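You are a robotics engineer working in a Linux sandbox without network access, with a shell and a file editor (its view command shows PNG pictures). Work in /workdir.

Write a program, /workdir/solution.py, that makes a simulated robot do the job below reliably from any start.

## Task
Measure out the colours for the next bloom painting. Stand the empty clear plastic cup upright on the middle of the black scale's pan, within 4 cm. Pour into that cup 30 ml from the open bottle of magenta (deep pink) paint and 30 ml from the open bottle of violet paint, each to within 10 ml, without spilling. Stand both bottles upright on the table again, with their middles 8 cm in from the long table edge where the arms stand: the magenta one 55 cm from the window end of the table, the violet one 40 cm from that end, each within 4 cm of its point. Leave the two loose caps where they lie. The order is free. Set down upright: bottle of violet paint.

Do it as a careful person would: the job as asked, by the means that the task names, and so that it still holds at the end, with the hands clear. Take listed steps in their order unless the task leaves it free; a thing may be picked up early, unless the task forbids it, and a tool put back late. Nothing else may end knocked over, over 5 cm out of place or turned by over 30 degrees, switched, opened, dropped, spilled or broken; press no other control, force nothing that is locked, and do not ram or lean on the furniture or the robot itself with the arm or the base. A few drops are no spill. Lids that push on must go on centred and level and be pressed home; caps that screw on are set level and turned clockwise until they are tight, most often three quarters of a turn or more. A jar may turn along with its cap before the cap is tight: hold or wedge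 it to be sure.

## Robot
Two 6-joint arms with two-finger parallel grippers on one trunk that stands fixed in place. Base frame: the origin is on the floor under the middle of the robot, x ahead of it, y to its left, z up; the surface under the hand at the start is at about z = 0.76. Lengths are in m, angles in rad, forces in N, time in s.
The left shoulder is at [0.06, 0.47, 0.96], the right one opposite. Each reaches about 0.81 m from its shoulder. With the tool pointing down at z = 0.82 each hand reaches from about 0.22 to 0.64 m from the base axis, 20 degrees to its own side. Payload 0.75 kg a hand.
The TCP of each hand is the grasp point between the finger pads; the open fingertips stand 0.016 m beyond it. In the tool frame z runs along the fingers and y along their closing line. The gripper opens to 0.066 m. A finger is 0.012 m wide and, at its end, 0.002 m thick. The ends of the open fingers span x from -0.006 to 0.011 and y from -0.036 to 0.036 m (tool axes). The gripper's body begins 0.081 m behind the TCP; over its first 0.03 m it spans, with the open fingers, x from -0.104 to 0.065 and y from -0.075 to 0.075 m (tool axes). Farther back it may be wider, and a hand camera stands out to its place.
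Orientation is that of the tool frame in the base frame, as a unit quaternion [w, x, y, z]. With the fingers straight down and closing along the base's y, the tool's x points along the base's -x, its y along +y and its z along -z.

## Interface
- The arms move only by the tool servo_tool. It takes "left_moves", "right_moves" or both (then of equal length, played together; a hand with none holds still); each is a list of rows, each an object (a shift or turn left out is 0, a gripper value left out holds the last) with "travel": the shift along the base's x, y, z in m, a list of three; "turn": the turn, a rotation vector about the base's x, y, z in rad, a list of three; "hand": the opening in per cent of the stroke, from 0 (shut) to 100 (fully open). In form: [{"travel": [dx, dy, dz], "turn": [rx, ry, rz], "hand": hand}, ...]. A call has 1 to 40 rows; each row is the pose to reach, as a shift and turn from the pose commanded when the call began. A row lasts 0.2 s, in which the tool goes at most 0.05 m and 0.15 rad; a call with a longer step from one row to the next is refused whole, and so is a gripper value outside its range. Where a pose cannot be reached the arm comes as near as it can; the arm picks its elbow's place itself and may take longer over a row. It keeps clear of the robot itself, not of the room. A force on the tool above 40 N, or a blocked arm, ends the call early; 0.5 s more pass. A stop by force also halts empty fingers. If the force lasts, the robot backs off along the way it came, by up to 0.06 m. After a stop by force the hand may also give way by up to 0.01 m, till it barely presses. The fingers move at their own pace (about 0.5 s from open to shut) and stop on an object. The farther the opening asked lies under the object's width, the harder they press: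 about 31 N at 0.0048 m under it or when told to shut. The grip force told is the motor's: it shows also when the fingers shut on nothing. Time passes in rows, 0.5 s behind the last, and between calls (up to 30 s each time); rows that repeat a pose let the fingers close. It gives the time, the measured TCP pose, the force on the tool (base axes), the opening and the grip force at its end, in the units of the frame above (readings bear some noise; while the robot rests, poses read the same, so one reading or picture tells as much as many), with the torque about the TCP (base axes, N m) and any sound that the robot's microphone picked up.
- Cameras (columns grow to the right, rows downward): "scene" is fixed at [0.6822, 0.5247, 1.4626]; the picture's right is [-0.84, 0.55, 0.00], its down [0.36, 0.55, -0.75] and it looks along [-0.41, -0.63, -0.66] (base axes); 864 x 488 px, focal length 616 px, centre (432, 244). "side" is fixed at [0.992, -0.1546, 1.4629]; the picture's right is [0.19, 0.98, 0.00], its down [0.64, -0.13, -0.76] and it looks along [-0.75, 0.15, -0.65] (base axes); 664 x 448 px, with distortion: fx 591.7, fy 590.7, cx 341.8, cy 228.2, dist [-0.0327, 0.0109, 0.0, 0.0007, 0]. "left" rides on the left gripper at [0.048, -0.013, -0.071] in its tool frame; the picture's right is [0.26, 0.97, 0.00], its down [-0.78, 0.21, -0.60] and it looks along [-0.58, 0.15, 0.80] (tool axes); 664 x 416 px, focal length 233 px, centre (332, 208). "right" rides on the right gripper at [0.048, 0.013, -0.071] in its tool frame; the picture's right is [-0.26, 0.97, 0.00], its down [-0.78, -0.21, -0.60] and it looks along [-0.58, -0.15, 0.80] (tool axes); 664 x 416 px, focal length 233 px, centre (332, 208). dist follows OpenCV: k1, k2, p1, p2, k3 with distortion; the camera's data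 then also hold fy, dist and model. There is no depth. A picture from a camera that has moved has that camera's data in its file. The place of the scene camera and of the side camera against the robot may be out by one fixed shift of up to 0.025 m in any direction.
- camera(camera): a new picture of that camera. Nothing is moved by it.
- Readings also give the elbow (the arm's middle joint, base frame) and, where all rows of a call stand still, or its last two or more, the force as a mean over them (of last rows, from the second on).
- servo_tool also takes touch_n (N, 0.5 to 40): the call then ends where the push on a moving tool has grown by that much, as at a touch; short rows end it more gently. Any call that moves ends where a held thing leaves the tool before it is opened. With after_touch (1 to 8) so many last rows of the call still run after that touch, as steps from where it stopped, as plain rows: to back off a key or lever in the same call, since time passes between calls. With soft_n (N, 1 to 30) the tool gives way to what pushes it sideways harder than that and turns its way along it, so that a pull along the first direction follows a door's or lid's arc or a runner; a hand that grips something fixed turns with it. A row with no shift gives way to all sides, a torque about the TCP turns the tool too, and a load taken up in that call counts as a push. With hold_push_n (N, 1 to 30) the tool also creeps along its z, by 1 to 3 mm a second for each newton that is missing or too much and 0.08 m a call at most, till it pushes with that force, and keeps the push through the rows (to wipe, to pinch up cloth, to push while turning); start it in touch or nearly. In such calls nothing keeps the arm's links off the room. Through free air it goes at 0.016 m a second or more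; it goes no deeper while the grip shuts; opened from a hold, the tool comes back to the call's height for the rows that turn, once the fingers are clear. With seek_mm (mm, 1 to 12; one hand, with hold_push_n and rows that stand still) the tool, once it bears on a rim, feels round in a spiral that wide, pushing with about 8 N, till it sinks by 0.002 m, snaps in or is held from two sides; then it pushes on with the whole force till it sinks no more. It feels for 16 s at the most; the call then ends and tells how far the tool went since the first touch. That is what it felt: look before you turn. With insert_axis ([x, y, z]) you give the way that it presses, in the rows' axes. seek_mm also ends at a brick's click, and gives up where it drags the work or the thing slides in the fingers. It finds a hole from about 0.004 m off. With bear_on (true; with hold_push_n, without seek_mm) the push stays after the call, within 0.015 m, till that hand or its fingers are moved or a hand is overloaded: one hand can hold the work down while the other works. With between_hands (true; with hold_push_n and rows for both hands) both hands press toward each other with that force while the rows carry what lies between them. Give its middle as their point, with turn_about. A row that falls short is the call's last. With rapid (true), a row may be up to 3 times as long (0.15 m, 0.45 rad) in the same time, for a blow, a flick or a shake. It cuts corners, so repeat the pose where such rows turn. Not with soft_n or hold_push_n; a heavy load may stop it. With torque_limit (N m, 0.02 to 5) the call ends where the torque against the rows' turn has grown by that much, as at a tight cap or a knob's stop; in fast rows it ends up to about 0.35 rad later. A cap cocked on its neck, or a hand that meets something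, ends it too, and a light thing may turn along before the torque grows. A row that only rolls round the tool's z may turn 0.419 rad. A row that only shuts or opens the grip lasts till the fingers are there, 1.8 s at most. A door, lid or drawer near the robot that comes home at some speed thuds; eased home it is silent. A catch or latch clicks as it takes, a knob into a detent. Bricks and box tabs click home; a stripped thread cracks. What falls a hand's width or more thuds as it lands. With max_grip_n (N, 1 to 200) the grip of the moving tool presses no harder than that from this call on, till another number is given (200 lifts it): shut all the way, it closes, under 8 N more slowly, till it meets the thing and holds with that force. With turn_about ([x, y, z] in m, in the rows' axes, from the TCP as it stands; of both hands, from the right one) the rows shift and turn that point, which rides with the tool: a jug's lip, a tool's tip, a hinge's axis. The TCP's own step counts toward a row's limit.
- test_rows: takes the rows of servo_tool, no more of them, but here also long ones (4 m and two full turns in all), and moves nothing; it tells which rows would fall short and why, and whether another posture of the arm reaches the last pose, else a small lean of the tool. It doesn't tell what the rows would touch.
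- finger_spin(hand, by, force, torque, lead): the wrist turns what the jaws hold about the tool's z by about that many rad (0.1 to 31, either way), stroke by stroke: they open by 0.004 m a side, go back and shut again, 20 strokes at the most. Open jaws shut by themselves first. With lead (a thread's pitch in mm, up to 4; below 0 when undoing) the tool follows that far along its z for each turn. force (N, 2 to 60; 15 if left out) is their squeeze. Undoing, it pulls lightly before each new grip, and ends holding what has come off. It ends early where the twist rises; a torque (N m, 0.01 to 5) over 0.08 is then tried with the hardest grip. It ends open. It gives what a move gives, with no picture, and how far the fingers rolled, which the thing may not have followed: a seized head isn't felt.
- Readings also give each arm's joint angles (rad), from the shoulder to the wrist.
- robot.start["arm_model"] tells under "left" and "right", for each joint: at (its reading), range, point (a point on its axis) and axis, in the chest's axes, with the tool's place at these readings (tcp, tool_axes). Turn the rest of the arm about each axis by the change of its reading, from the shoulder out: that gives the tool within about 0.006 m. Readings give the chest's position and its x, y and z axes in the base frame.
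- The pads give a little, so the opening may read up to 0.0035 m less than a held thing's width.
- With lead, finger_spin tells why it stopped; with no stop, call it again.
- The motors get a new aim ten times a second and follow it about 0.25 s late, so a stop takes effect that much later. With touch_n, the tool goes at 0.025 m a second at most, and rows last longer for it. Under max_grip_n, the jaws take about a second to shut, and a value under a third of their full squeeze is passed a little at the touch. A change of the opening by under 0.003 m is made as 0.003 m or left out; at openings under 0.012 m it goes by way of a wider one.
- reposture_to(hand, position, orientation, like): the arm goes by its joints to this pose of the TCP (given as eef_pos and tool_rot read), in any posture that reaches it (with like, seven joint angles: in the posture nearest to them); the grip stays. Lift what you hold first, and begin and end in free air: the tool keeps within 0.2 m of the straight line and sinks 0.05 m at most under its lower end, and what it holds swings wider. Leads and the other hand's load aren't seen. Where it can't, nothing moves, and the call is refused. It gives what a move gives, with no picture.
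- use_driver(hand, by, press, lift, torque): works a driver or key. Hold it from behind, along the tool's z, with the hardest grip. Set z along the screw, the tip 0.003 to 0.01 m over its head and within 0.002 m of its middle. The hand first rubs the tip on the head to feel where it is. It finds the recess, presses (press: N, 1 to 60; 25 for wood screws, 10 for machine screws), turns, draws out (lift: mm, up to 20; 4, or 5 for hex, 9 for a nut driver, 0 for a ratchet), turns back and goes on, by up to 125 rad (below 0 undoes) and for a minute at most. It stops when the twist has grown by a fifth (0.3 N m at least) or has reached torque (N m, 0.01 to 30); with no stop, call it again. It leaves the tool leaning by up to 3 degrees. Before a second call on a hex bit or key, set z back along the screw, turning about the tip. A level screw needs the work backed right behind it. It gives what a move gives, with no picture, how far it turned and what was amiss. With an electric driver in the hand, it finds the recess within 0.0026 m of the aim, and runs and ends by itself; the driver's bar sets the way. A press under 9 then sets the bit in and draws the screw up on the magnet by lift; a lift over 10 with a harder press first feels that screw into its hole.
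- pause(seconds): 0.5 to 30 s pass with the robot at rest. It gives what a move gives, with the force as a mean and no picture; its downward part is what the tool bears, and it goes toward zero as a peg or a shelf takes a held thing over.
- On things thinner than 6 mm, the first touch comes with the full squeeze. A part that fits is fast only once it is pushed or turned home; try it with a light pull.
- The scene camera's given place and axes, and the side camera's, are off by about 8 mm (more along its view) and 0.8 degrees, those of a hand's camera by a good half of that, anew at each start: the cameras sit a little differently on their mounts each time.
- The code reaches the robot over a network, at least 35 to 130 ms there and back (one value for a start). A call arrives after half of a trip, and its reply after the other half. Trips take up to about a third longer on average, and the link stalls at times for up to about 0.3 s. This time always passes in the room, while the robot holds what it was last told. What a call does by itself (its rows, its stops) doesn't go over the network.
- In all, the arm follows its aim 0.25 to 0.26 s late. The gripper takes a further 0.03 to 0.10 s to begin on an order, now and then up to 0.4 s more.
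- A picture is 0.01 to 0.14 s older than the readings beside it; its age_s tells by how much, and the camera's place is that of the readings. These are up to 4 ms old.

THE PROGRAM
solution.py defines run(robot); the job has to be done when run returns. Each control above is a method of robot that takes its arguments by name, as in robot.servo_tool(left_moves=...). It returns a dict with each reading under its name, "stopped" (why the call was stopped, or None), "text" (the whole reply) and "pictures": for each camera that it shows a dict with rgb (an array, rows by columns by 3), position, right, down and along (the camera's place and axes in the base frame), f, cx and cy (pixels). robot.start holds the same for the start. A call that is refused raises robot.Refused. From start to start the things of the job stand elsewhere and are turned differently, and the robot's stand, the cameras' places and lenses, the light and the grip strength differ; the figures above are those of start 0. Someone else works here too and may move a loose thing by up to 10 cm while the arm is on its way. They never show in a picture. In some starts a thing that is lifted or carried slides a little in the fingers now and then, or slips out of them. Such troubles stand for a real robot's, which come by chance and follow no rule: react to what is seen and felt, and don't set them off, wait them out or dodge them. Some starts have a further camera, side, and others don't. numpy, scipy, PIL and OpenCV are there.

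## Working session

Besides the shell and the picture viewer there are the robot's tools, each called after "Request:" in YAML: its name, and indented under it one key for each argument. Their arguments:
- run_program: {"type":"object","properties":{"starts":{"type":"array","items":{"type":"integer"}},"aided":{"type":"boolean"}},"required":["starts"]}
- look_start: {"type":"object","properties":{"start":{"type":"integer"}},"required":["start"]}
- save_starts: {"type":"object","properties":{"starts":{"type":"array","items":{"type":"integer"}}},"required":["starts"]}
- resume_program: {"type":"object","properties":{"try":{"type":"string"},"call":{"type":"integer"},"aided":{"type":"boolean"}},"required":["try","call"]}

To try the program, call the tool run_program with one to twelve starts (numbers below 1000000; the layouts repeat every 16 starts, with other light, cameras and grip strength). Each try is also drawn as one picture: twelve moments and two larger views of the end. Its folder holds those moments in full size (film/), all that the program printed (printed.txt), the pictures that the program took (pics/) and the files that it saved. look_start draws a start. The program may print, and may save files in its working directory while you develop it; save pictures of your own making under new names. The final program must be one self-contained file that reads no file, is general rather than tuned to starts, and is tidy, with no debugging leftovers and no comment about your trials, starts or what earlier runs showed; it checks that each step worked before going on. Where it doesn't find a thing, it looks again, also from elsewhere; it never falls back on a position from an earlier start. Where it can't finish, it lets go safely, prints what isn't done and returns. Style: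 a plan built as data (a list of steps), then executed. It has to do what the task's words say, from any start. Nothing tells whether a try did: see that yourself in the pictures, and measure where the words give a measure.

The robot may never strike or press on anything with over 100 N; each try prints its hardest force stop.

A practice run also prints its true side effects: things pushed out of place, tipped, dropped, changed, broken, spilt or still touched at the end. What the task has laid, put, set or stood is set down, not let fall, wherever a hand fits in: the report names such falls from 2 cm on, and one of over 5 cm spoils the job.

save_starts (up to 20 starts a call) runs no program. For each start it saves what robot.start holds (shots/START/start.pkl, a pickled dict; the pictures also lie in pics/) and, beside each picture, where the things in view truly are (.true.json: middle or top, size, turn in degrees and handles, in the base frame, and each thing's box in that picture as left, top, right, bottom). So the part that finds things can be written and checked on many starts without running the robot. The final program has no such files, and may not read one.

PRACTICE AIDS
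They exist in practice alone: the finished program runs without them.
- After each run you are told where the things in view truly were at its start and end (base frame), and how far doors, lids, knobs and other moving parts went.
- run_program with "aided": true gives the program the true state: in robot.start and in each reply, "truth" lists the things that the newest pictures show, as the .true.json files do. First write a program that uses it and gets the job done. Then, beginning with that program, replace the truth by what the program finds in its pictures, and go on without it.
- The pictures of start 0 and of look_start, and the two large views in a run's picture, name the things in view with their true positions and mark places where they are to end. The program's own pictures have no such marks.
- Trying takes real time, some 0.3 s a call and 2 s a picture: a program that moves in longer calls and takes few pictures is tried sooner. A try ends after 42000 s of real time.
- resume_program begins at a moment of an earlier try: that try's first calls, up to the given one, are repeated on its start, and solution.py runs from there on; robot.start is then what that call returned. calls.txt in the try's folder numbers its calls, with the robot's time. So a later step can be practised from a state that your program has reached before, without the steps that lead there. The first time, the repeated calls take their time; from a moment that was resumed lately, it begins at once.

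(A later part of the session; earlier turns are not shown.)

```bash
cd /workdir && cat src/p2.py
```

```text
# ------------------------------------------------------------------- vision


class View:
    """One picture as a pinhole camera, with the layers in which outlines are sought."""

    def __init__(self, name, picture):
        self.name = name
        self.blockers = np.zeros((0, 4))                       # spheres that stand in the way
        self.tool, self.opening, self.covers = None, 0.0, []   # of a hand's camera: the hand, and its fingers as polygons
        axes = np.column_stack([picture[k] for k in ("right", "down", "along")])
        self.pose = Pose(np.array(picture["position"], float), Rotation.from_matrix(axes).as_matrix())
        self.focal = np.array([picture["f"], picture.get("fy") or picture["f"]], float)
        self.centre = np.array([picture["cx"], picture["cy"]], float) - 0.5
        rgb = np.ascontiguousarray(picture["rgb"])
        if picture.get("dist") is not None:
            K = np.array([[self.focal[0], 0, self.centre[0]], [0, self.focal[1], self.centre[1]], [0, 0, 1]])
            maps = cv2.initUndistortRectifyMap(K, np.array(picture["dist"], float), None, K, rgb.shape[1::-1], cv2.CV_32FC1)
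            rgb = cv2.remap(rgb, *maps, cv2.INTER_LINEAR, borderMode=cv2.BORDER_REPLICATE)
        self.rgb, self.size, self._layers = rgb, np.array(rgb.shape[1::-1]), {}

    def white(self):
        """The colour of the table and walls in this picture."""
        px = self.rgb[::4, ::4].reshape(-1, 3).astype(np.float32) + 1
        high, low = px.max(1), px.min(1)
        pale = px[(low > 0.7 * high) & (high < 252)]
        pale = pale if len(pale) > 50 else px
        level = pale.sum(1)
        return np.median(pale[level >= np.percentile(level, 80)], axis=0)

    def layer(self, name):
        if name not in self._layers:
            r, g, b = cv2.split(self.rgb.astype(np.float32) / self.white())
            if name == "grey":
                image = (r + g + b) / 3
            elif name == "pale":
                image = np.maximum(np.minimum(np.minimum(r, g), b) - 0.4, 0)
            else:
                hue = np.degrees(np.arctan2(cv2.blur(b - g, (3, 3)), cv2.blur(r - g, (3, 3))))
                image = np.maximum(b - g, 0) * np.interp(hue, PAINT_HUES[name], [0, 1, 1, 0]).astype(np.float32)
            self._layers[name] = image
        return self._layers[name]

    def project(self, points):
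        c = (points - self.pose.p) @ self.pose.R
        return c[..., :2] / np.maximum(c[..., 2:], 1e-3) * self.focal + self.centre

    def shows(self, pixels, border=3):
        return ((pixels >= border) & (pixels <= self.size - 1 - border)).all(-1)

    def sample(self, layer, pixels):
        flat = np.clip(pixels, -1, 2000).astype(np.float32).reshape(-1, pixels.shape[-2], 2)
        values = cv2.remap(self.layer(layer), flat, None, cv2.INTER_LINEAR, borderMode=cv2.BORDER_REPLICATE)
        return values.reshape(pixels.shape[:-1])

    def hidden(self, points):
        """Which points lie behind the robot's plate, an arm or the camera's own fingers."""
        eye = self.pose.p
        share = (PLATFORM_TOP - eye[2]) / np.minimum(points[:, 2] - eye[2], -1e-6)
        behind = (share > 0) & (share < 1) & (eye[0] + share * (points[:, 0] - eye[0]) < PLATFORM_FRONT + 0.02)
        for polygon in self.covers:
            past_pads = np.abs((points - self.tool.p) @ self.tool.R[:, 1]) > self.opening / 2 + 0.004
            behind |= (depth_inside(polygon, self.project(points)) > 0) & (past_pads | (self.opening < 0.03))
        return behind | (sight_gaps(eye, points, self.blockers) < 0)


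def convex_outline(pixels):
    return pixels[cv2.convexHull(pixels.astype(np.float32), returnPoints=False)[:, 0]]


def depth_inside(polygon, pixels):
    """How far the pixels lie inside a convex polygon; negative outside."""
    normals = unit(np.roll(polygon, -1, axis=0) - polygon)[:, ::-1] * [1, -1]
    return ((polygon * normals).sum(1) - pixels @ normals.T).min(-1)


def sight_gaps(eye, points, spheres):
    """By how much the lines of sight from one eye or many to the points miss the spheres."""
    rays, to_centres = points - eye[..., None, :], spheres[:, :3] - eye[..., None, :]
    along = unit(rays) @ np.swapaxes(to_centres, -1, -2)
    miss = np.sqrt(np.maximum((to_centres ** 2).sum(-1)[..., None, :] - along ** 2, 0)) - spheres[:, 3]
    between = (along > 0) & (along < np.linalg.norm(rays, axis=-1)[..., None])
    return np.where(between, miss, 1.0).min(-1, initial=1.0)


CELL = 0.04                                          # the side of the squares in which the table is searched
PAINT_HUES = {"magenta": (7, 14, 38, 46), "violet": (38, 48, 84, 96)}   # degrees in the (R - G, B - G) plane

# A part is a convex body or, if open, a line with its inside on the left. Its outline shows in one layer:
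# sign 1 where the inside is higher there, -1 where it is lower; contrast is a plain step. Sign 0 is for
# clear plastic, which dims a pale ground, though never to black, and greys a dark one.
Part = namedtuple("Part", "points layer sign contrast count closed", defaults=(True,))
Outline = namedtuple("Outline", "part points normals")
Sighting = namedtuple("Sighting", "view name pose points pixels normals score")


def rings(profile):
    angles = np.linspace(0, 2 * math.pi, 36, endpoint=False)
    return np.array([[r * math.cos(a), r * math.sin(a), z] for r, z in profile for a in angles])


def slab(length, width, corner, heights, centre=(0, 0)):
    arc = rings([(corner, z) for z in heights])
    reach = np.array([length / 2 - corner, width / 2 - corner, 0])
    return arc + np.where(arc >= 0, reach, -reach) + [centre[0], centre[1], 0]


def bottle_shape(colour, foot=((0.0235, 0), (BOTTLE_RADIUS, 0.003))):
    body = rings([*foot, (BOTTLE_RADIUS, 0.112), (0.0225, 0.1185), (0.0135, 0.128)])
    neck = rings([(0.012, 0.128), (0.012, BOTTLE_HEIGHT)])
    return [Part(body, colour, 1, 0.07, 56), Part(neck, colour, 1, 0.07, 20)]


SHAPES = {
    "magenta": bottle_shape("magenta"),
    "violet": bottle_shape("violet"),
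    "cup": [Part(rings([(CUP_FOOT, 0), (CUP_RIM, CUP_HEIGHT)]), "grey", 0, 0.07, 64)],
    "scale": [Part(slab(*SCALE_SIZE[:2], 0.02, (0.004, SCALE_SIZE[2])), "grey", -1, 0.2, 48),
              Part(slab(*DISPLAY_SIZE, 0.0001, DISPLAY[2:], DISPLAY[:2]), "grey", 1, 0.15, 24)],
    "edge": [Part(np.array([[0, y, 0], [0, y + 0.2, 0]]), "pale", 1, 0.15, 10, False) for y in np.arange(-0.5, 0.4, 0.2)],
}
HELD_SHAPES = {"cup": SHAPES["cup"], **{paint: bottle_shape(paint, [(BOTTLE_RADIUS, LABEL_TOP)]) for paint in PAINTS}}


def fingertip_shape(hand, opening):
    """The silhouettes of both fingertips in the hand's own camera."""
    parts = []
    for side in (-1, 1):
        outer = [0.0035, 0.0127, -0.022] if side == SIDE[hand] else [0.003, 0.0152, -0.022]
        front, back = np.array([0.0088, opening / 2 - 0.0007, 0.016]), np.array([-0.0021, opening / 2, 0.016])
        line = np.array([front + outer, front, back, back + [-0.0065, 0, -0.035]]) * [1, side, 1]
        parts.append(Part(line[::-side], "grey", -1, 0.15, 36, False))
    return parts


def outlines(view, parts, pose):
    """Evenly spread points on the silhouette of each part, with their outward normals in the picture."""
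    found, hulls = [], []
    for part in parts:
        world = placed(pose, part.points)
        if ((world - view.pose.p) @ view.pose.R[:, 2]).min() < 0.015:
            continue
        pixels = view.project(world)
        order = np.arange(len(pixels))
        if part.closed:
            order = cv2.convexHull(pixels.astype(np.float32), returnPoints=False)[:, 0]
            order = np.append(order, order[0])
        steps = np.diff(pixels[order], axis=0)
        run = np.concatenate([[0], np.cumsum(np.linalg.norm(steps, axis=1) + 1e-9)])
        at = np.interp((np.arange(part.count) + 0.5) / part.count * run[-1], run, np.arange(len(run)))
        i = at.astype(int)
        points = part.points[order[i]] + (at - i)[:, None] * (part.points[order[i + 1]] - part.points[order[i]])
        found.append(Outline(part, points, unit(steps[i])[:, ::-1] * [1, -1]))
        hulls.append(pixels[order[:-1]])
    visible = []
    for own, (part, points, normals) in enumerate(found):
        world = placed(pose, points)
        keep = ~view.hidden(world)
        for other, hull in enumerate(hulls):
            if other != own and part.closed and found[other].part.sign == part.sign:
                keep &= depth_inside(hull, view.project(world)) < -1
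        if keep.any():
            visible.append(Outline(part, points[keep], normals[keep]))
    return visible


def step_strength(part, inside, outside):
    step = (inside - outside) / part.contrast
    if part.sign:
        return step * part.sign
    step = np.where(outside > 0.55, -step, np.where(outside < 0.25, step, np.abs(step)))
    return step * np.clip((inside / np.maximum(outside, 0.01) - 0.35) / 0.1, 0, 1)


def outline_scores(view, parts, pose, shifts, gap=2.0):
    """How much of the outline shows (0 to 1) when the thing is shifted by each of the shifts."""
    total, count = np.zeros(len(shifts)), np.zeros(len(shifts))
    for part, points, normals in outlines(view, parts, pose):
        pixels = view.project(placed(pose, points) + shifts[:, None])
        seen = view.shows(pixels)
        inside, outside, before, after = (view.sample(part.layer, pixels + gap * way)
                                          for way in (-normals, normals, normals[:, ::-1] * [1, -1], normals[:, ::-1] * [-1, 1]))
        if part.layer in PAINTS:
            inside, outside, before, after = np.minimum([inside, outside, before, after], 1.3 * part.contrast)
        strength = step_strength(part, inside, outside) - 0.5 * np.maximum(np.abs(before - after) / part.contrast - 0.6, 0)
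        total += (np.clip(strength, -0.5, 1) * seen).sum(1)
        count += seen.sum(1)
    return total / np.maximum(count, 0.6 * sum(part.count for part in parts))


def edge_matches(view, parts, pose, reach):
    """For the outline's points, the nearest clear edge within reach pixels: points, pixels and normals."""
    matches = [(np.zeros((0, 3)), np.zeros((0, 2)), np.zeros((0, 2)))]
    offsets = np.arange(-reach - 2, reach + 2.1, 0.5)
    for part, points, normals in outlines(view, parts, pose):
        pixels = view.project(placed(pose, points))
        line = pixels[:, None] + offsets[:, None] * normals[:, None]
        across = (normals[:, ::-1] * [1, -1])[:, None]
        profile = gaussian_filter1d(sum(view.sample(part.layer, line + k * across) for k in (-1, 0, 1)) / 3, 1.2, axis=1)
        strength = step_strength(part, profile[:, :-6], profile[:, 6:])
        middle = strength[:, 1:-1]
        peaks = (middle >= strength[:, :-2]) & (middle > strength[:, 2:]) & (middle > 0.4)
        merit = peaks * np.sqrt(np.clip(middle, 0, 4)) * np.exp(-0.5 * (offsets[4:-4] / reach) ** 2)
        best, rows = merit.argmax(1), np.arange(len(points))
        before, top, after = (strength[rows, best + k] for k in range(3))
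        offset = offsets[best + 4] + 0.25 * (before - after) / np.minimum(before - 2 * top + after, -1e-6)
        edges = pixels + offset[:, None] * normals
        good = (merit.max(1) > 0) & view.shows(edges) & view.shows(pixels)
        matches.append((points[good], edges[good], normals[good]))
    return [np.concatenate(column) for column in zip(*matches)]


def doubt(xy=0.0, z=0.0, tilt=0.0, yaw=0.0):
    """Standard deviations of a pose (turn, then shift); tilt and yaw are in degrees."""
    return np.maximum([math.radians(tilt), math.radians(tilt), math.radians(yaw), xy, xy, z], 1e-6)


def adjust(sightings, things, cameras=None, rounds=6, start=None):
    """Poses of things and cameras that best explain the sightings.

    things maps names and cameras maps views to (expected pose, doubt); other views count as exact."""
    priors = {**things, **(cameras or {})}
    poses = {key: pose for key, (pose, _) in priors.items()}
    poses.update(start or {})
    slot = {key: slice(6 * k, 6 * k + 6) for k, key in enumerate(priors)}
    sigma = np.concatenate([spread for _, spread in priors.values()])
    for k in range(rounds):
        H = np.eye(len(sigma))
        g = np.concatenate([np.concatenate([turn_vector(poses[key].R @ pose.R.T), poses[key].p - pose.p])
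                            for key, (pose, _) in priors.items()]) / sigma
        for s in sightings:
            thing, camera = poses[s.name], poses.get(s.view, s.view.pose)
            world = placed(thing, s.points)
            c = (world - camera.p) @ camera.R
            depth = np.maximum(c[:, 2:], 1e-3)
            error = ((c[:, :2] / depth * s.view.focal + s.view.centre - s.pixels) * s.normals).sum(1)
            pull = s.normals * s.view.focal / depth
            pull = np.column_stack([pull, -(pull * c[:, :2] / depth).sum(1)]) @ camera.R.T
            J = np.zeros((len(world), len(sigma)))
            J[:, slot[s.name]] = np.hstack([np.cross(world - thing.p, pull), pull])
            if s.view in slot:
                J[:, slot[s.view]] = -np.hstack([np.cross(world - camera.p, pull), pull])
            J *= sigma
            weight = 0.5 / (1 + (error / (1.2 * 1.6 ** max(rounds - 3 - k, 0))) ** 2)
            H += J.T @ (J * weight[:, None])
            g += J.T @ (error * weight)
        change = -np.linalg.solve(H, g) * sigma
        for key, part in slot.items():
            poses[key] = Pose(poses[key].p + change[part][3:], turn(change[part][:3]) @ poses[key].R)
    return poses


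def fit(view, name, pose, spread, reaches=(7, 4, 2.5), parts=None):
    """Settles a thing's outline on the edges in one picture."""
    parts = parts or SHAPES[name]
    prior = {name: (pose, spread)}
    for reach in reaches:
        sighting = Sighting(view, name, pose, *edge_matches(view, parts, pose, reach), 0.0)
        pose = adjust([sighting], prior, rounds=4, start={name: pose})[name]
    points, pixels, normals = edge_matches(view, parts, pose, 2)
    score = float(outline_scores(view, parts, pose, np.zeros((1, 3)), 1.5)[0])
    return Sighting(view, name, pose, points, pixels, normals, score)


def grid(*ticks):
    return np.stack(np.meshgrid(*ticks, indexing="ij"), axis=-1).reshape(-1, len(ticks))


def ticks(half, step):
    count = int(half / step + 0.5)
    return step * np.arange(-count, count + 1)


def best_fits(view, name, hits, spread, keep):
    """Fits the best few of the hits (score, pose) and gives the sightings, best first."""
    found = []
    for score, pose in sorted(hits, key=lambda hit: -hit[0])[:keep]:
        if score > 0.12:
            reach = np.clip(0.007 * view.focal[0] / np.linalg.norm(pose.p - view.pose.p), 5, 12)
            found.append(fit(view, name, pose, spread, (reach, 0.6 * reach, 2.5)))
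    return sorted(found, key=lambda sighting: -sighting.score)


def search(view, name, guesses, spread):
    """Sightings of a thing that stands within half a cell of any of the guesses."""
    hits = []
    for pose in guesses:
        if any(view.shows(view.project(placed(pose, part.points)), -20).any() for part in SHAPES[name]):
            step = ticks(CELL / 2, float(np.clip(3 * np.linalg.norm(pose.p - view.pose.p) / view.focal[0], 0.002, 0.004)))
            shifts = grid(step, step, [0])
            scores = outline_scores(view, SHAPES[name], pose, shifts)
            hits.append((scores.max(), shifted(pose, shifts[scores.argmax()])))
    return best_fits(view, name, hits, spread, keep=6)


def track(view, name, guess, radius, spread):
    """Sightings of a thing that is within radius of the guess in any direction."""
    ray = placed(guess, SHAPES[name][0].points).mean(0) - view.pose.p
    across = unit(np.cross(view.pose.R[:, 1], ray))
    pixel = np.linalg.norm(ray) / view.focal[0]
    step = ticks(radius, max(2.5 * pixel, radius / 12))
    sideways = grid(step, step) @ np.array([across, np.cross(unit(ray), across)])
    hits = [(1.0, guess)]
    for depth in ticks(radius, 0.07 * np.linalg.norm(ray)):
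        shifts = sideways + depth * unit(ray)
        scores = outline_scores(view, SHAPES[name], guess, shifts, 0.8 * (step[1] - step[0]) / pixel)
        hits.append((scores.max(), shifted(guess, shifts[scores.argmax()])))
    return best_fits(view, name, hits, spread, keep=3)


def between_fingers(view, name, grasp, play):
    """The score and the pose in the tool's frame of a thing that can only slide and swivel on the pads, and shift across by play."""
    sinking, sideways, gap = (0.046, 0.004, 5) if name in PAINTS else (0.014, 0.012, 2.5)
    axis, across = grasp.R[:, 2], np.array([0.0, 1.0, 0.0])
    steps, swivels = grid(np.arange(-sinking, 0.015, 0.002), ticks(play, 0.002), ticks(sideways, 0.002)), np.radians(ticks(16, 4))
    shifts = steps @ np.array([axis, across, np.cross(axis, across)])
    poses = [chain(Pose(np.zeros(3), about(1, swivel)), grasp) for swivel in swivels]
    scores = np.array([outline_scores(view, HELD_SHAPES[name], chain(view.tool, pose), shifts @ view.tool.R.T, gap) for pose in poses])
    scores -= 4 * np.minimum(np.linalg.norm(shifts, axis=1), 0.02) + 0.4 * np.abs(swivels)[:, None]
    weights = np.exp((scores - scores.max()) / 0.015)
    weights /= weights.sum()
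    return scores.max(), chain(Pose(weights.sum(0) @ shifts, about(1, weights.sum(1) @ swivels)), grasp)


def cells(pose, radius):
    step = ticks(radius, CELL)
    return [shifted(pose, shift) for shift in grid(step, step, [0]) if np.linalg.norm(shift) <= radius + CELL / 2]


def end_lines(view, edge, places):
    """How clearly a dark line runs across the table at each of the places along its edge."""
    points = placed(edge, grid(np.linspace(0.015, 0.15, 12), places, [0]))
    pixels = view.project(points)
    seen = view.shows(pixels) & ~view.hidden(points) & ((points - view.pose.p) @ view.pose.R[:, 2] > 0)
    grey = np.where(seen, view.sample("grey", pixels), np.nan).reshape(12, -1)
    grey = gaussian_filter1d(grey, 1, axis=1)
    valley = np.minimum(np.roll(grey, 7, axis=1), np.roll(grey, -7, axis=1)) - grey
    return np.median(np.nan_to_num(valley), axis=0)


FONT = """
 ++###+  |   +++   |  +###+  |  +###+  |    +++  | ++++++  |  +###+  |+######+ |  +###+  |  +##+   |         |
 +#####+ | +###+   | ###+##+ | ###+##+ |    ###  | ######+ | +#####+ |++++++## | ###+##+ | ###+##+ |         |
+##  +#+ |+#+##+   | ##   ## |+##   ## |   ####  | ##      | ##   ++ |     +#+ |+##   ## |+##   ## |         |
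+#+   ## |   +#+   |      ## |      ## |  +#+##  |+#+      | #+      |     ##  |+#+   ## |+#+   ## | +###++#+|
+#+   ##+|   +#+   |     +## |     ##+ |  #+ ##  |+##+##+  |+#+ ++   |    ##+  | ##+ ##+ |+#+   ##+| ##+ +###|
##+   ##+|   +#+   |    +##+ |   ###+  | ##  ##  |+######+ |+######+ |    ##   | +#####  | ##  +##+| ##   +##|
##+   ##+|   +#+   |   +##+  |   +###+ |+#   ##  | +    ## |+##   ## |   ##+   | ##+ +#+ | +######+|+##    ##|
+#+   ##+|   +#+   |  +##    |      ## |##   ##+ |      ## |+#+   ##+|   ##    |+#+   ## |   ++ ## |+##    ##|
+##   ## |   +#+   | +##     |++    ##+|########+|      ## | ##   ## |  +#+    |##+   ##+|      ## | ##   +##|
 ##++##+ |   +#+   | ##+     |+##  +## |     ##+ |+#+  +## | ##+  ## |  ##+    |+#+   ## | #+  +#+ | ##+  +##|
 +#####+ |+####### |+#######+| ######+ |     ##  | ######  | +#####+ |  ##+    | ######+ | +####+  | +###+###|
  ++++   | +++++++ |++++++++ |  +++++  |     ++  |  ++++   |   ++++  |  ++     |  +++++  |  ++++   |      +##|
"""
FONT_DOT, FONT_TOP = 0.00131, 0.0098                 # a dot's size, and how far the text rises over the display's middle


@lru_cache
def display_texts():
    """The display's look for each weight in grams at several blurs, as vectors to correlate with."""
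    dots = np.array([[max(" +#".find(c), 0) / 2 for c in line] for line in FONT.strip("\n").split("\n")], np.float32)
    glyphs = [np.kron(dots[:, k:k + 9], np.ones((2, 2))) for k in range(0, dots.shape[1], 10)]
    texts = []
    for grams in range(150):
        text = np.hstack([glyphs[int(digit)] for digit in str(grams)] + [np.zeros((24, 10)), glyphs[10]])
        text = np.pad(text, ((0, 0), ((84 - text.shape[1]) // 2,) * 2))
        texts.append([cv2.GaussianBlur(text, (0, 0), blur, borderType=cv2.BORDER_CONSTANT).ravel() for blur in (1.2, 2, 3)])
    return unit(np.array(texts) - np.mean(texts, axis=-1, keepdims=True)).astype(np.float32)


def read_display(view, scale):
    """How well each whole number of grams matches the display (-1 to 1)."""
    scale = fit(view, "scale", scale, doubt(0.004, 0.003, 1, 1), (4, 2), SHAPES["scale"][1:]).pose
    rows, columns = FONT_TOP - (np.arange(30) - 2.5) * FONT_DOT / 2, (44.5 - np.arange(90)) * FONT_DOT / 2
    patch = view.sample("grey", view.project(placed(scale, DISPLAY + grid(rows, columns, [0])))).reshape(30, 90)
    ink = 1 - patch / np.maximum(cv2.blur(cv2.dilate(patch, np.ones((11, 11))), (9, 9)), 0.05)
    windows = sliding_window_view(ink, (24, 84)).reshape(-1, 24 * 84)
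    return (display_texts() @ unit(windows - windows.mean(1, keepdims=True)).T).max(axis=(1, 2))
```

```bash
cd /workdir && cat src/p3.py src/p4.py
```

```text
# ------------------------------------------------------------------ the map

SURE = {"scale": 0.5, "cup": 0.55, "magenta": 0.42, "violet": 0.42, "edge": 0.45}     # least share of an outline that shows
LEGIBLE = 0.8                                        # least match of the display with a weight
WORK_AREA = grid(np.arange(0.22, 0.6, CELL), np.arange(-0.46, 0.56, CELL))
END_GAP = 0.01                                       # the dark line lies this far past the table's end, at the wall
HAND_DOUBT = doubt(0.008, 0.008, 2.5, 2.5)           # of a hand, against its readings
FIXED_DOUBT, TRUED_DOUBT = doubt(0.018, 0.018, 0.8, 0.8), doubt(0.002, 0.002, 0.1, 0.1)


class Eyes:
    """The cameras, and the map of where the things are."""

    def __init__(self, robot, arms):
        self.robot, self.arms = robot, arms
        self.fixed = [camera for camera in robot.start["pictures"] if camera not in SIDE]
        self.where, self.trued, self.corner = {}, {}, None
        self.mount, self.mount_errors = {}, {hand: [] for hand in SIDE}

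    def view(self, camera):
        view = View(camera, self.robot.camera(camera=camera)["pictures"][camera])
        view.blockers = np.vstack([arm.spheres() for arm in self.arms.values() if arm.hand != camera])
        view.pose = self.trued.get(camera, view.pose)
        if camera in SIDE:
            arm = self.arms[camera]
            self.mount.setdefault(camera, chain(inverse(arm.pose), view.pose))
            view.tool = chain(view.pose, inverse(self.mount[camera]))
            if arm.opening > 0.9 * FULL_OPENING and len(self.mount_errors[camera]) < 8:
                self.check_mount(view, arm)
            view.pose, view.opening = chain(view.tool, self.camera_in_tool(camera)), arm.opening
            view.covers = [convex_outline(view.project(placed(view.tool, hull))) for hull in both_fingers(FINGER_HULL, arm.opening)]
        return view

    def check_mount(self, view, arm):
        """Notes how far the camera sits off its given place, from where it sees the open fingertips."""
        parts, step = fingertip_shape(arm.hand, arm.opening), ticks(0.012, 0.002)
        shifts = grid(step, step, step) @ view.tool.R.T
        scores = outline_scores(view, parts, view.tool, shifts, 3) - 300 * (shifts ** 2).sum(1)
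        seen = fit(view, "fingers", shifted(view.tool, shifts[scores.argmax()]), doubt(0.01, 0.01), parts=parts)
        if seen.score > 0.5:
            self.mount_errors[arm.hand].append((view.tool.p - seen.pose.p) @ view.tool.R)

    def camera_in_tool(self, hand):
        return shifted(self.mount[hand], np.median(self.mount_errors[hand] or [np.zeros(3)], axis=0))

    def is_held(self, name):
        return any(arm.load == name for arm in self.arms.values())

    def inside_scale(self, pose):
        """How far a place lies inside the scale's outline; negative outside."""
        if "scale" not in self.where:
            return -1.0
        return (np.array(SCALE_SIZE[:2]) / 2 - np.abs(chain(inverse(self.where["scale"]), pose).p[:2])).min()

    def has_room(self, name, pose):
        """Whether a cup or a bottle could stand there, beside what has been found before it."""
        if name not in LOOSE:
            return True
        bottles = [self.where[other] for other in PAINTS if other in self.where and other != name and not self.is_held(other)]
        return abs(self.inside_scale(pose)) > 0.01 and all(np.linalg.norm((bottle.p - pose.p)[:2]) > 0.05 for bottle in bottles)

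    def settled(self, name, pose):
        """The pose of a thing that stands at this place, on the table or on the scale."""
        height = TABLE_Z + (PAN[2] if name in LOOSE and self.inside_scale(pose) > 0 else 0)
        return standing(*pose.p[:2], height, math.atan2(pose.R[1, 0], pose.R[0, 0]))

    def place_of(self, sighting):
        """Where the line of sight puts a thing, given what it stands on."""
        if self.is_held(sighting.name):
            return sighting.pose
        middle = placed(sighting.pose, SHAPES[sighting.name][0].points).mean(0)
        ray, rise = middle - sighting.view.pose.p, self.settled(sighting.name, sighting.pose).p[2] - sighting.pose.p[2]
        return self.settled(sighting.name, shifted(sighting.pose, ray * rise / min(ray[2], -0.05)))

    def freedom(self, name, view=None):
        """How far a thing's pose may give way to its outline: in the map, or as one untrued camera sees it."""
        yaw = 0 if name in LOOSE else 10
        if self.is_held(name):
            return doubt(0.02, 0.02, 4, 4)
        return doubt(0.05, 0, 0, yaw) if view is None else doubt(0.03, 0.015, 3, yaw)

    def searches(self, name):
        """Ever wider sets of places at which to seek a thing."""
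        if name == "edge":
            yield [standing(x, 0, yaw=yaw) for x in np.arange(0.18, 0.4, CELL) for yaw in np.radians(ticks(6, 1))]
            return
        if name in self.where:
            yield cells(self.where[name], 0.12)
        for yaw in [0] + (sorted(range(-168, 181, 12), key=abs)[1:] if name == "scale" else []):
            yield [standing(x, y, yaw=math.radians(yaw)) for x, y in WORK_AREA]

    def agreed(self, sightings):
        """The sure sightings, one of each view, that agree best about a thing's place."""
        sure = [s for s in sightings if s.score >= SURE[s.name]]
        places = [self.place_of(s) for s in sure]
        best = []
        for centre in places:
            near = [s for s, place in zip(sure, places) if np.linalg.norm(chain(inverse(centre), place).p * self.extent(s.name)) < 0.05]
            near = list({s.view: s for s in sorted(near, key=lambda s: s.score)}.values())
            best = max(best, near, key=lambda group: sum(s.score - SURE[s.name] + 0.02 for s in group))
        return best

    @staticmethod
    def extent(name):
        return np.array([1, name != "edge", 1])

    def find(self, name, views, witnesses):
        """Sightings of a thing at its known place or else at a new one, on which that many cameras must agree."""
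        if name in self.where:
            found = self.agreed([s for view in views for s in track(view, name, self.where[name], 0.03, self.freedom(name, view))])
            if found or self.is_held(name):
                return found
        for guesses in self.searches(name):
            guesses = [self.settled(name, guess) for guess in guesses]
            found = [s for view in views for s in search(view, name, guesses, self.freedom(name, view))]
            found = self.agreed([s for s in found if self.has_room(name, self.place_of(s))])
            if len(found) >= (witnesses if name in LOOSE else 1):
                return found
        return []

    def locate(self, names, views, witnesses=2):
        """Brings the map up to date from these pictures and gives the names that were not seen."""
        cameras = {view: (view.pose, HAND_DOUBT if view.tool else TRUED_DOUBT if view.name in self.trued else FIXED_DOUBT) for view in views}
        things, sightings = {}, []

        def settle():
            poses = adjust(sightings, things, cameras, start={view: view.pose for view in views})
            self.where.update({name: poses[name] for name in things})
            for view in views:
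                view.pose = poses[view]

        for name in names:
            found = self.find(name, views, witnesses)
            if found:
                expected = self.where[name] if self.is_held(name) else self.place_of(max(found, key=lambda s: s.score))
                things[name] = (expected, self.freedom(name))
                sightings += found
                settle()
        if things:
            closer = doubt(0.004, 0.002, 0.5, 0.5)
            sightings = [fit(view, name, self.where[name], closer, (4, 2.5)) for view in views for name in things]
            sightings = [s for s in sightings if s.score >= SURE[s.name] - 0.1]
            settle()
        return [name for name in names if name not in {s.name for s in sightings}]

    def measure_table(self, views):
        """Finds the corner between the long edge and the window end, and keeps the fixed cameras as trued."""
        edge, places = self.where["edge"], np.arange(-0.9, -0.3, 0.002)
        lines = sum(gaussian_filter1d(np.clip(end_lines(view, edge, places), 0, 0.08), 2) for view in views)
        if lines.max() > 0.015:
            self.corner = shifted(edge, edge.R[:, 1] * (places[lines.argmax()] + END_GAP))
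            self.trued = {view.name: view.pose for view in views if not view.tool}

    def true_tool(self, view):
        """Where a hand truly is, going by its camera's place once that is trued."""
        return chain(view.pose, inverse(self.camera_in_tool(view.name)))

    def seen_ahead(self, arm, name, expected):
        """The pose in the tool's frame of a thing that the hand is closing in on, or None."""
        view = self.view(arm.hand)
        found = track(view, name, expected, 0.03, doubt(0.02, 0.02, 5))
        return chain(inverse(view.tool), found[0].pose) if found and found[0].score >= SURE[name] - 0.1 else None


class Gauge:
    """The scale's display, as one camera that stands still sees it."""

    def __init__(self, eyes, cameras):
        self.eyes, trials = eyes, []
        for camera in cameras:
            view = eyes.view(camera)
            for sighting in track(view, "scale", eyes.where["scale"], 0.03, eyes.freedom("scale", view)):
                trials.append((read_display(view, sighting.pose).max(), camera, sighting.pose))
        match, self.camera, self.scale = max(trials, key=lambda trial: trial[0], default=(0, None, None))
        if match < LEGIBLE:
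            raise Trouble("cannot read the scale")

    def grams(self):
        for _ in range(3):
            matches = read_display(self.eyes.view(self.camera), self.scale)
            if matches.max() >= LEGIBLE - 0.03:
                return int(matches.argmax())
        raise Trouble("cannot read the scale any more")

    def steady_grams(self):
        readings = [self.grams() for _ in range(3)]
        while np.ptp(readings[-3:]) > 0 and len(readings) < 15:
            readings.append(self.grams())
        return int(np.median(readings[-3:]))


# ----------------------------------------------------------- moving the arms

FRICTION = np.array([0.003, 0.019, 0.0074, 0.003, 0.004, 0.003])    # rad by which a moving joint trails its order
SAG = np.array([0, 0.049, 0.010, 0.044, 0.029, 0])                  # rad for each metre of lever that the hand has on a joint
BOTTLE_SAG = np.array([0, 0.005, 0.005, 0.018, 0.017, 0])
STRAIGHT_WRIST = 0.3                                 # nearer to straight than this, the servo cannot steer the wrist


def between(a, b, shares):
    shares = np.asarray(shares)[:, None]
    return Pose(a.p + shares * (b.p - a.p), turn(shares * turn_vector(b.R @ a.R.T)) @ a.R)


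def distance_and_angle(a, b):
    return np.linalg.norm(b.p - a.p, axis=-1), np.linalg.norm(turn_vector(b.R @ np.swapaxes(a.R, -1, -2)), axis=-1)


class Arm:
    """One arm, steered by its joint angles with allowance for their friction and sag."""

    def __init__(self, robot, hand, readings):
        self.robot, self.hand, self.readings = robot, hand, readings
        self.order = self.goal = self.joints
        self.lead, self.trim = np.zeros(6), np.zeros(6)
        self.in_step = False                         # whether order is what the robot itself holds as commanded
        self.load = None                             # the name of the thing held
        self.grasp = self.first_grasp = None         # its pose in the tool's frame: now, and when it was taken

    @property
    def joints(self):
        return joints_of(self.readings, self.hand)

    @property
    def pose(self):
        return tool_pose(self.readings, self.hand)

    @property
    def opening(self):
        return self.readings[self.hand + "_opening"]

    def spheres(self):
        return whole_arm_spheres(self.hand, self.joints, self.opening)

    def call(self, control, **arguments):
        try:
            reply = control(**arguments)
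        except self.robot.Refused as refusal:
            raise Trouble(f"the {self.hand} arm refused a move: {refusal}")
        self.readings.update(reply)
        if reply["stopped"] or "out of reach" in reply["text"]:
            self.order = self.goal = self.joints
            self.in_step = False
            raise Trouble(f"the {self.hand} arm stopped short: {reply['stopped'] or 'out of reach'}")

    def send(self, orders, opening=None, limits=(0.045, 0.14), **options):
        """Plays the joint orders as rows of the servo, splitting any step that is too long for one row."""
        steps = [self.order]
        for order in orders:
            distance, angle = distance_and_angle(forward(self.hand, steps[-1]), forward(self.hand, order))
            steps += list(np.linspace(steps[-1], order, int(max(distance / limits[0], angle / limits[1])) + 2)[1:])
        for first in range(1, len(steps), 40):
            base, poses = forward(self.hand, self.order), forward(self.hand, np.array(steps[first:first + 40]))
            rows = [{"travel": (p - base.p).tolist(), "turn": turn_vector(R @ base.R.T).tolist()} for p, R in zip(*poses)]
            if opening is not None:
                rows[0]["hand"] = opening
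            self.order = steps[first:first + 40][-1]
            self.call(self.robot.servo_tool, **{self.hand + "_moves": rows}, **options)

    def order_for(self, joints):
        self.lead = np.clip(self.lead + (joints - self.goal) / 0.002, -1, 1)
        self.goal = joints
        levers = (forward(self.hand, joints + 0.001 * np.eye(6)).p[:, 2] - forward(self.hand, joints).p[2]) / 0.001
        return joints + levers * (SAG + BOTTLE_SAG * (self.load in PAINTS)) + FRICTION * self.lead + self.trim

    def follow(self, path, pace=1.0, opening=None):
        """Eases along a path of joint angles that begins where the arm is; pace 1 is 0.04 m or 0.12 rad a row at most."""
        if not np.isfinite(path).all() or np.abs(np.diff(path, axis=0)).max() > 1:
            raise Trouble(f"the {self.hand} arm cannot follow the way")
        distance, angle = distance_and_angle(forward(self.hand, path[:-1]), forward(self.hand, path[1:]))
        lengths = np.max([distance / 0.04, angle / 0.12, np.abs(np.diff(path, axis=0)).max(1) / 0.2], axis=0) / pace
        run = np.concatenate([[0], np.cumsum(lengths + 1e-9)])
        count = int(run[-1]) + 4
        at = np.cumsum(np.minimum(np.minimum(np.arange(1, count + 1), np.arange(count, 0, -1)), 4))
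        self.goal = path[0]
        rows = np.column_stack([np.interp(at / at[-1] * run[-1], run, joint) for joint in path.T])
        self.send([self.order_for(joints) for joints in rows], opening)
        self.trim = np.clip(self.trim + 0.4 * (self.goal - self.joints) * (np.abs(self.lead) > 0.99), -0.025, 0.025)

    def swing(self, target, opening=None):
        """Takes the empty hand to the target angles along a straight line of the joints."""
        if not self.in_step:
            self.reposture(self.joints)
        start = self.joints
        if start[4] * target[4] < 0:
            shares = np.clip((np.sign(start[4]) * STRAIGHT_WRIST * np.array([1, -1]) - start[4]) / (target[4] - start[4]), 0, 1)
            before, after = start + shares[:, None] * (target - start)
            self.follow(np.linspace(start, before, 20), opening=opening)
            self.reposture(after)
        self.follow(np.linspace(self.joints, target, 20), opening=opening)

    def reposture(self, joints):
        self.order = self.order_for(joints)
        pose = forward(self.hand, self.order)
        self.call(self.robot.reposture_to, hand=self.hand, position=pose.p.tolist(),
                  orientation=np.roll(Rotation.from_matrix(pose.R).as_quat(), 1).tolist(), like=np.insert(self.order, 2, 0).tolist())
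        self.in_step = True

    def line(self, target, pace=0.4):
        self.follow(backward(self.hand, between(self.pose, target, np.linspace(0, 1, 20)), self.joints[4]), pace)

    def reach(self, target, pace=0.4):
        """Goes straight to the target and makes good what friction leaves over."""
        for _ in range(3):
            self.line(target, pace)
            distance, angle = distance_and_angle(self.pose, target)
            if distance < 0.005 and angle < 0.035:
                break

    def roll(self, angle):
        """Turns the hand about its own axis with the last joint alone."""
        self.send([self.order_for(self.goal + np.eye(6)[5] * SIDE[self.hand] * angle)], limits=(0.045, 0.4))

    def grip(self, opening, force=200):
        self.send([self.order] * 3, opening, max_grip_n=force)

    def touch_down(self, height):
        """Lowers the load, which hangs about that high, till the arm stays behind its goal because the load bears."""
        self.line(shifted(self.pose, -UP * max(height - 0.012, 0.004)), 0.25)
        start, lags = forward(self.hand, self.goal), []
        for depth in np.arange(0, 0.06, 0.004):
            goal = backward(self.hand, shifted(start, -UP * depth), self.joints[4])
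            if depth:
                self.send([self.order_for(goal)])
            lags.append(self.pose.p[2] - forward(self.hand, goal).p[2])
            if lags[-1] > min(min(lags), 0.003) + 0.007:
                return
        raise Trouble(f"the {self.load} found nothing to stand on")


# ------------------------------------------------------------------ planning

LOW_THINGS, CLUTTER = 0.02, 0.055                    # heights over the table: scale and caps, tools that lie about
LOAD_SPHERES = {"cup": np.array([[0, 0, 0.028, 0.034], [0, 0, 0.052, 0.038]]),
                **{paint: np.array([[0, 0, 0.024, 0.029], [0, 0, 0.06, 0.027], [0, 0, 0.098, 0.028], [0, 0, 0.135, 0.017]]) for paint in PAINTS}}
Room = namedtuple("Room", "floor wall posts spheres")


def gaps(room, spheres):
    """How far each sphere stays from everything in the room."""
    x, y, z, radius = np.moveaxis(spheres, -1, 0)
    beside = np.hypot(x[..., None] - room.posts[:, 0], y[..., None] - room.posts[:, 1]) - room.posts[:, 2]
    posts = np.hypot(np.maximum(beside, 0), np.maximum(z[..., None] - room.posts[:, 3], 0)).min(-1)
    others = (np.linalg.norm(spheres[..., None, :3] - room.spheres[:, :3], axis=-1) - room.spheres[:, 3]).min(-1, initial=1.0)
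    platform = np.hypot(np.maximum(x - PLATFORM_FRONT, 0), np.maximum(z - PLATFORM_TOP, 0))
    return np.min([z - room.floor, y - room.wall, posts, others - 0.01, platform], axis=0) - radius


def margins(hand, joints, room, opening, load=None, may_straighten=False):
    """How much is to spare in each respect at each posture: 1 is plenty and 0 is nothing."""
    spheres = arm_spheres(hand, joints, opening)
    if load is not None:
        spheres = np.concatenate([spheres, moved_spheres(forward(hand, joints), load)], axis=-2)
    bend = np.abs(joints[..., 4:5])
    parts = [(gaps(room, spheres) - 0.005) / 0.035, np.minimum(joints - JOINT_LOW, JOINT_HIGH - joints) / 0.3 - 0.2,
             (joints[..., 2:3] - 0.55) / 0.4, (1.85 - bend) / 0.3, (bend - STRAIGHT_WRIST) / 0.3 + 2 * may_straighten]
    return np.nan_to_num(np.concatenate(parts, axis=-1), nan=-9)


def strain(spare):
    """How awkward each posture is; 100 and more where it cannot be taken."""
    return (np.clip(1 - spare, 0, None) ** 2).sum(-1) + 100 * (spare.min(-1) < 0)


def easiest_way(ways, spare_of):
    """Of paths of joint angles that share their ends, the one that is short and has most to spare."""
    best, least = None, math.inf
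    for way in ways:
        steps = np.linalg.norm(np.diff(way, axis=0) * [1.5, 1.5, 1.2, 0.5, 0.7, 0.4], axis=1)
        if steps.max() < 0.5 and steps.sum() < least:
            spare = spare_of(way)
            cost = (steps * (1 + strain(np.maximum(spare, 0))[1:])).sum()
            if cost < least and (spare >= np.minimum(np.minimum(spare[0], spare[-1]) - 0.1, 0)).all():
                best, least = way, cost
    return best


def swing_way(arm, target, room):
    """A way for the empty hand: straight lines of the joints, by one point between."""
    start, random = arm.joints, np.random.default_rng(0)
    middles = (start + target) / 2 + random.normal(size=(200, 6)) * np.linspace(0, 0.7, 200)[:, None] * [0.6, 0.6, 0.6, 1, 1, 1]
    middles = [q for q in middles if abs(q[4]) > STRAIGHT_WRIST + 0.1] + [start + share * (target - start) for share in (0.02, 0.98)]
    ways = [np.vstack([np.linspace(start, q, 20), np.linspace(q, target, 20)[1:]]) for q in middles[::-1]]
    way = easiest_way(ways, lambda way: margins(arm.hand, way, room, FULL_OPENING, may_straighten=True))
    if way is None:
        raise Trouble(f"there is no free way for the {arm.hand} hand")
    return [target] if np.abs(way[19] - np.linspace(start, target, 51)).max(1).min() < 0.08 else [way[19], target]


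def carry_way(arm, target, room):
    """A way for the loaded hand: straight lines of the tool by one pose between, with the load never tipped far."""
    start, random, shares = arm.pose, np.random.default_rng(0), np.linspace(0, 1, 20)
    halfway = between(start, target, [0.5])
    ways = []
    for spread in np.linspace(0, 1, 200):
        shift = random.normal(size=3) * spread * 0.09
        middle = Pose(halfway.p[0] + [shift[0], shift[1], abs(shift[2])], about(2, random.normal() * spread * 0.7) @ halfway.R[0])
        legs = Pose(*map(np.concatenate, zip(between(start, middle, shares), between(middle, target, shares[1:]))))
        uprightness = (legs.R @ arm.grasp.R)[:, 2, 2]
        if uprightness.min() > min(uprightness[0], uprightness[-1]) - 0.02:
            ways.append(backward(arm.hand, legs, arm.joints[4]))
    load = moved_spheres(arm.grasp, LOAD_SPHERES[arm.load])
    way = easiest_way(ways, lambda way: margins(arm.hand, way, room, arm.opening, load))
    if way is None:
        raise Trouble(f"there is no free way to carry the {arm.load}")
    return way


def pointing(yaw, pitch):
    """The tool's axes when it points that way, pitched down, with the fingers side by side."""
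    return about(2, yaw) @ about(1, pitch) @ WRIST_TO_TOOL
```

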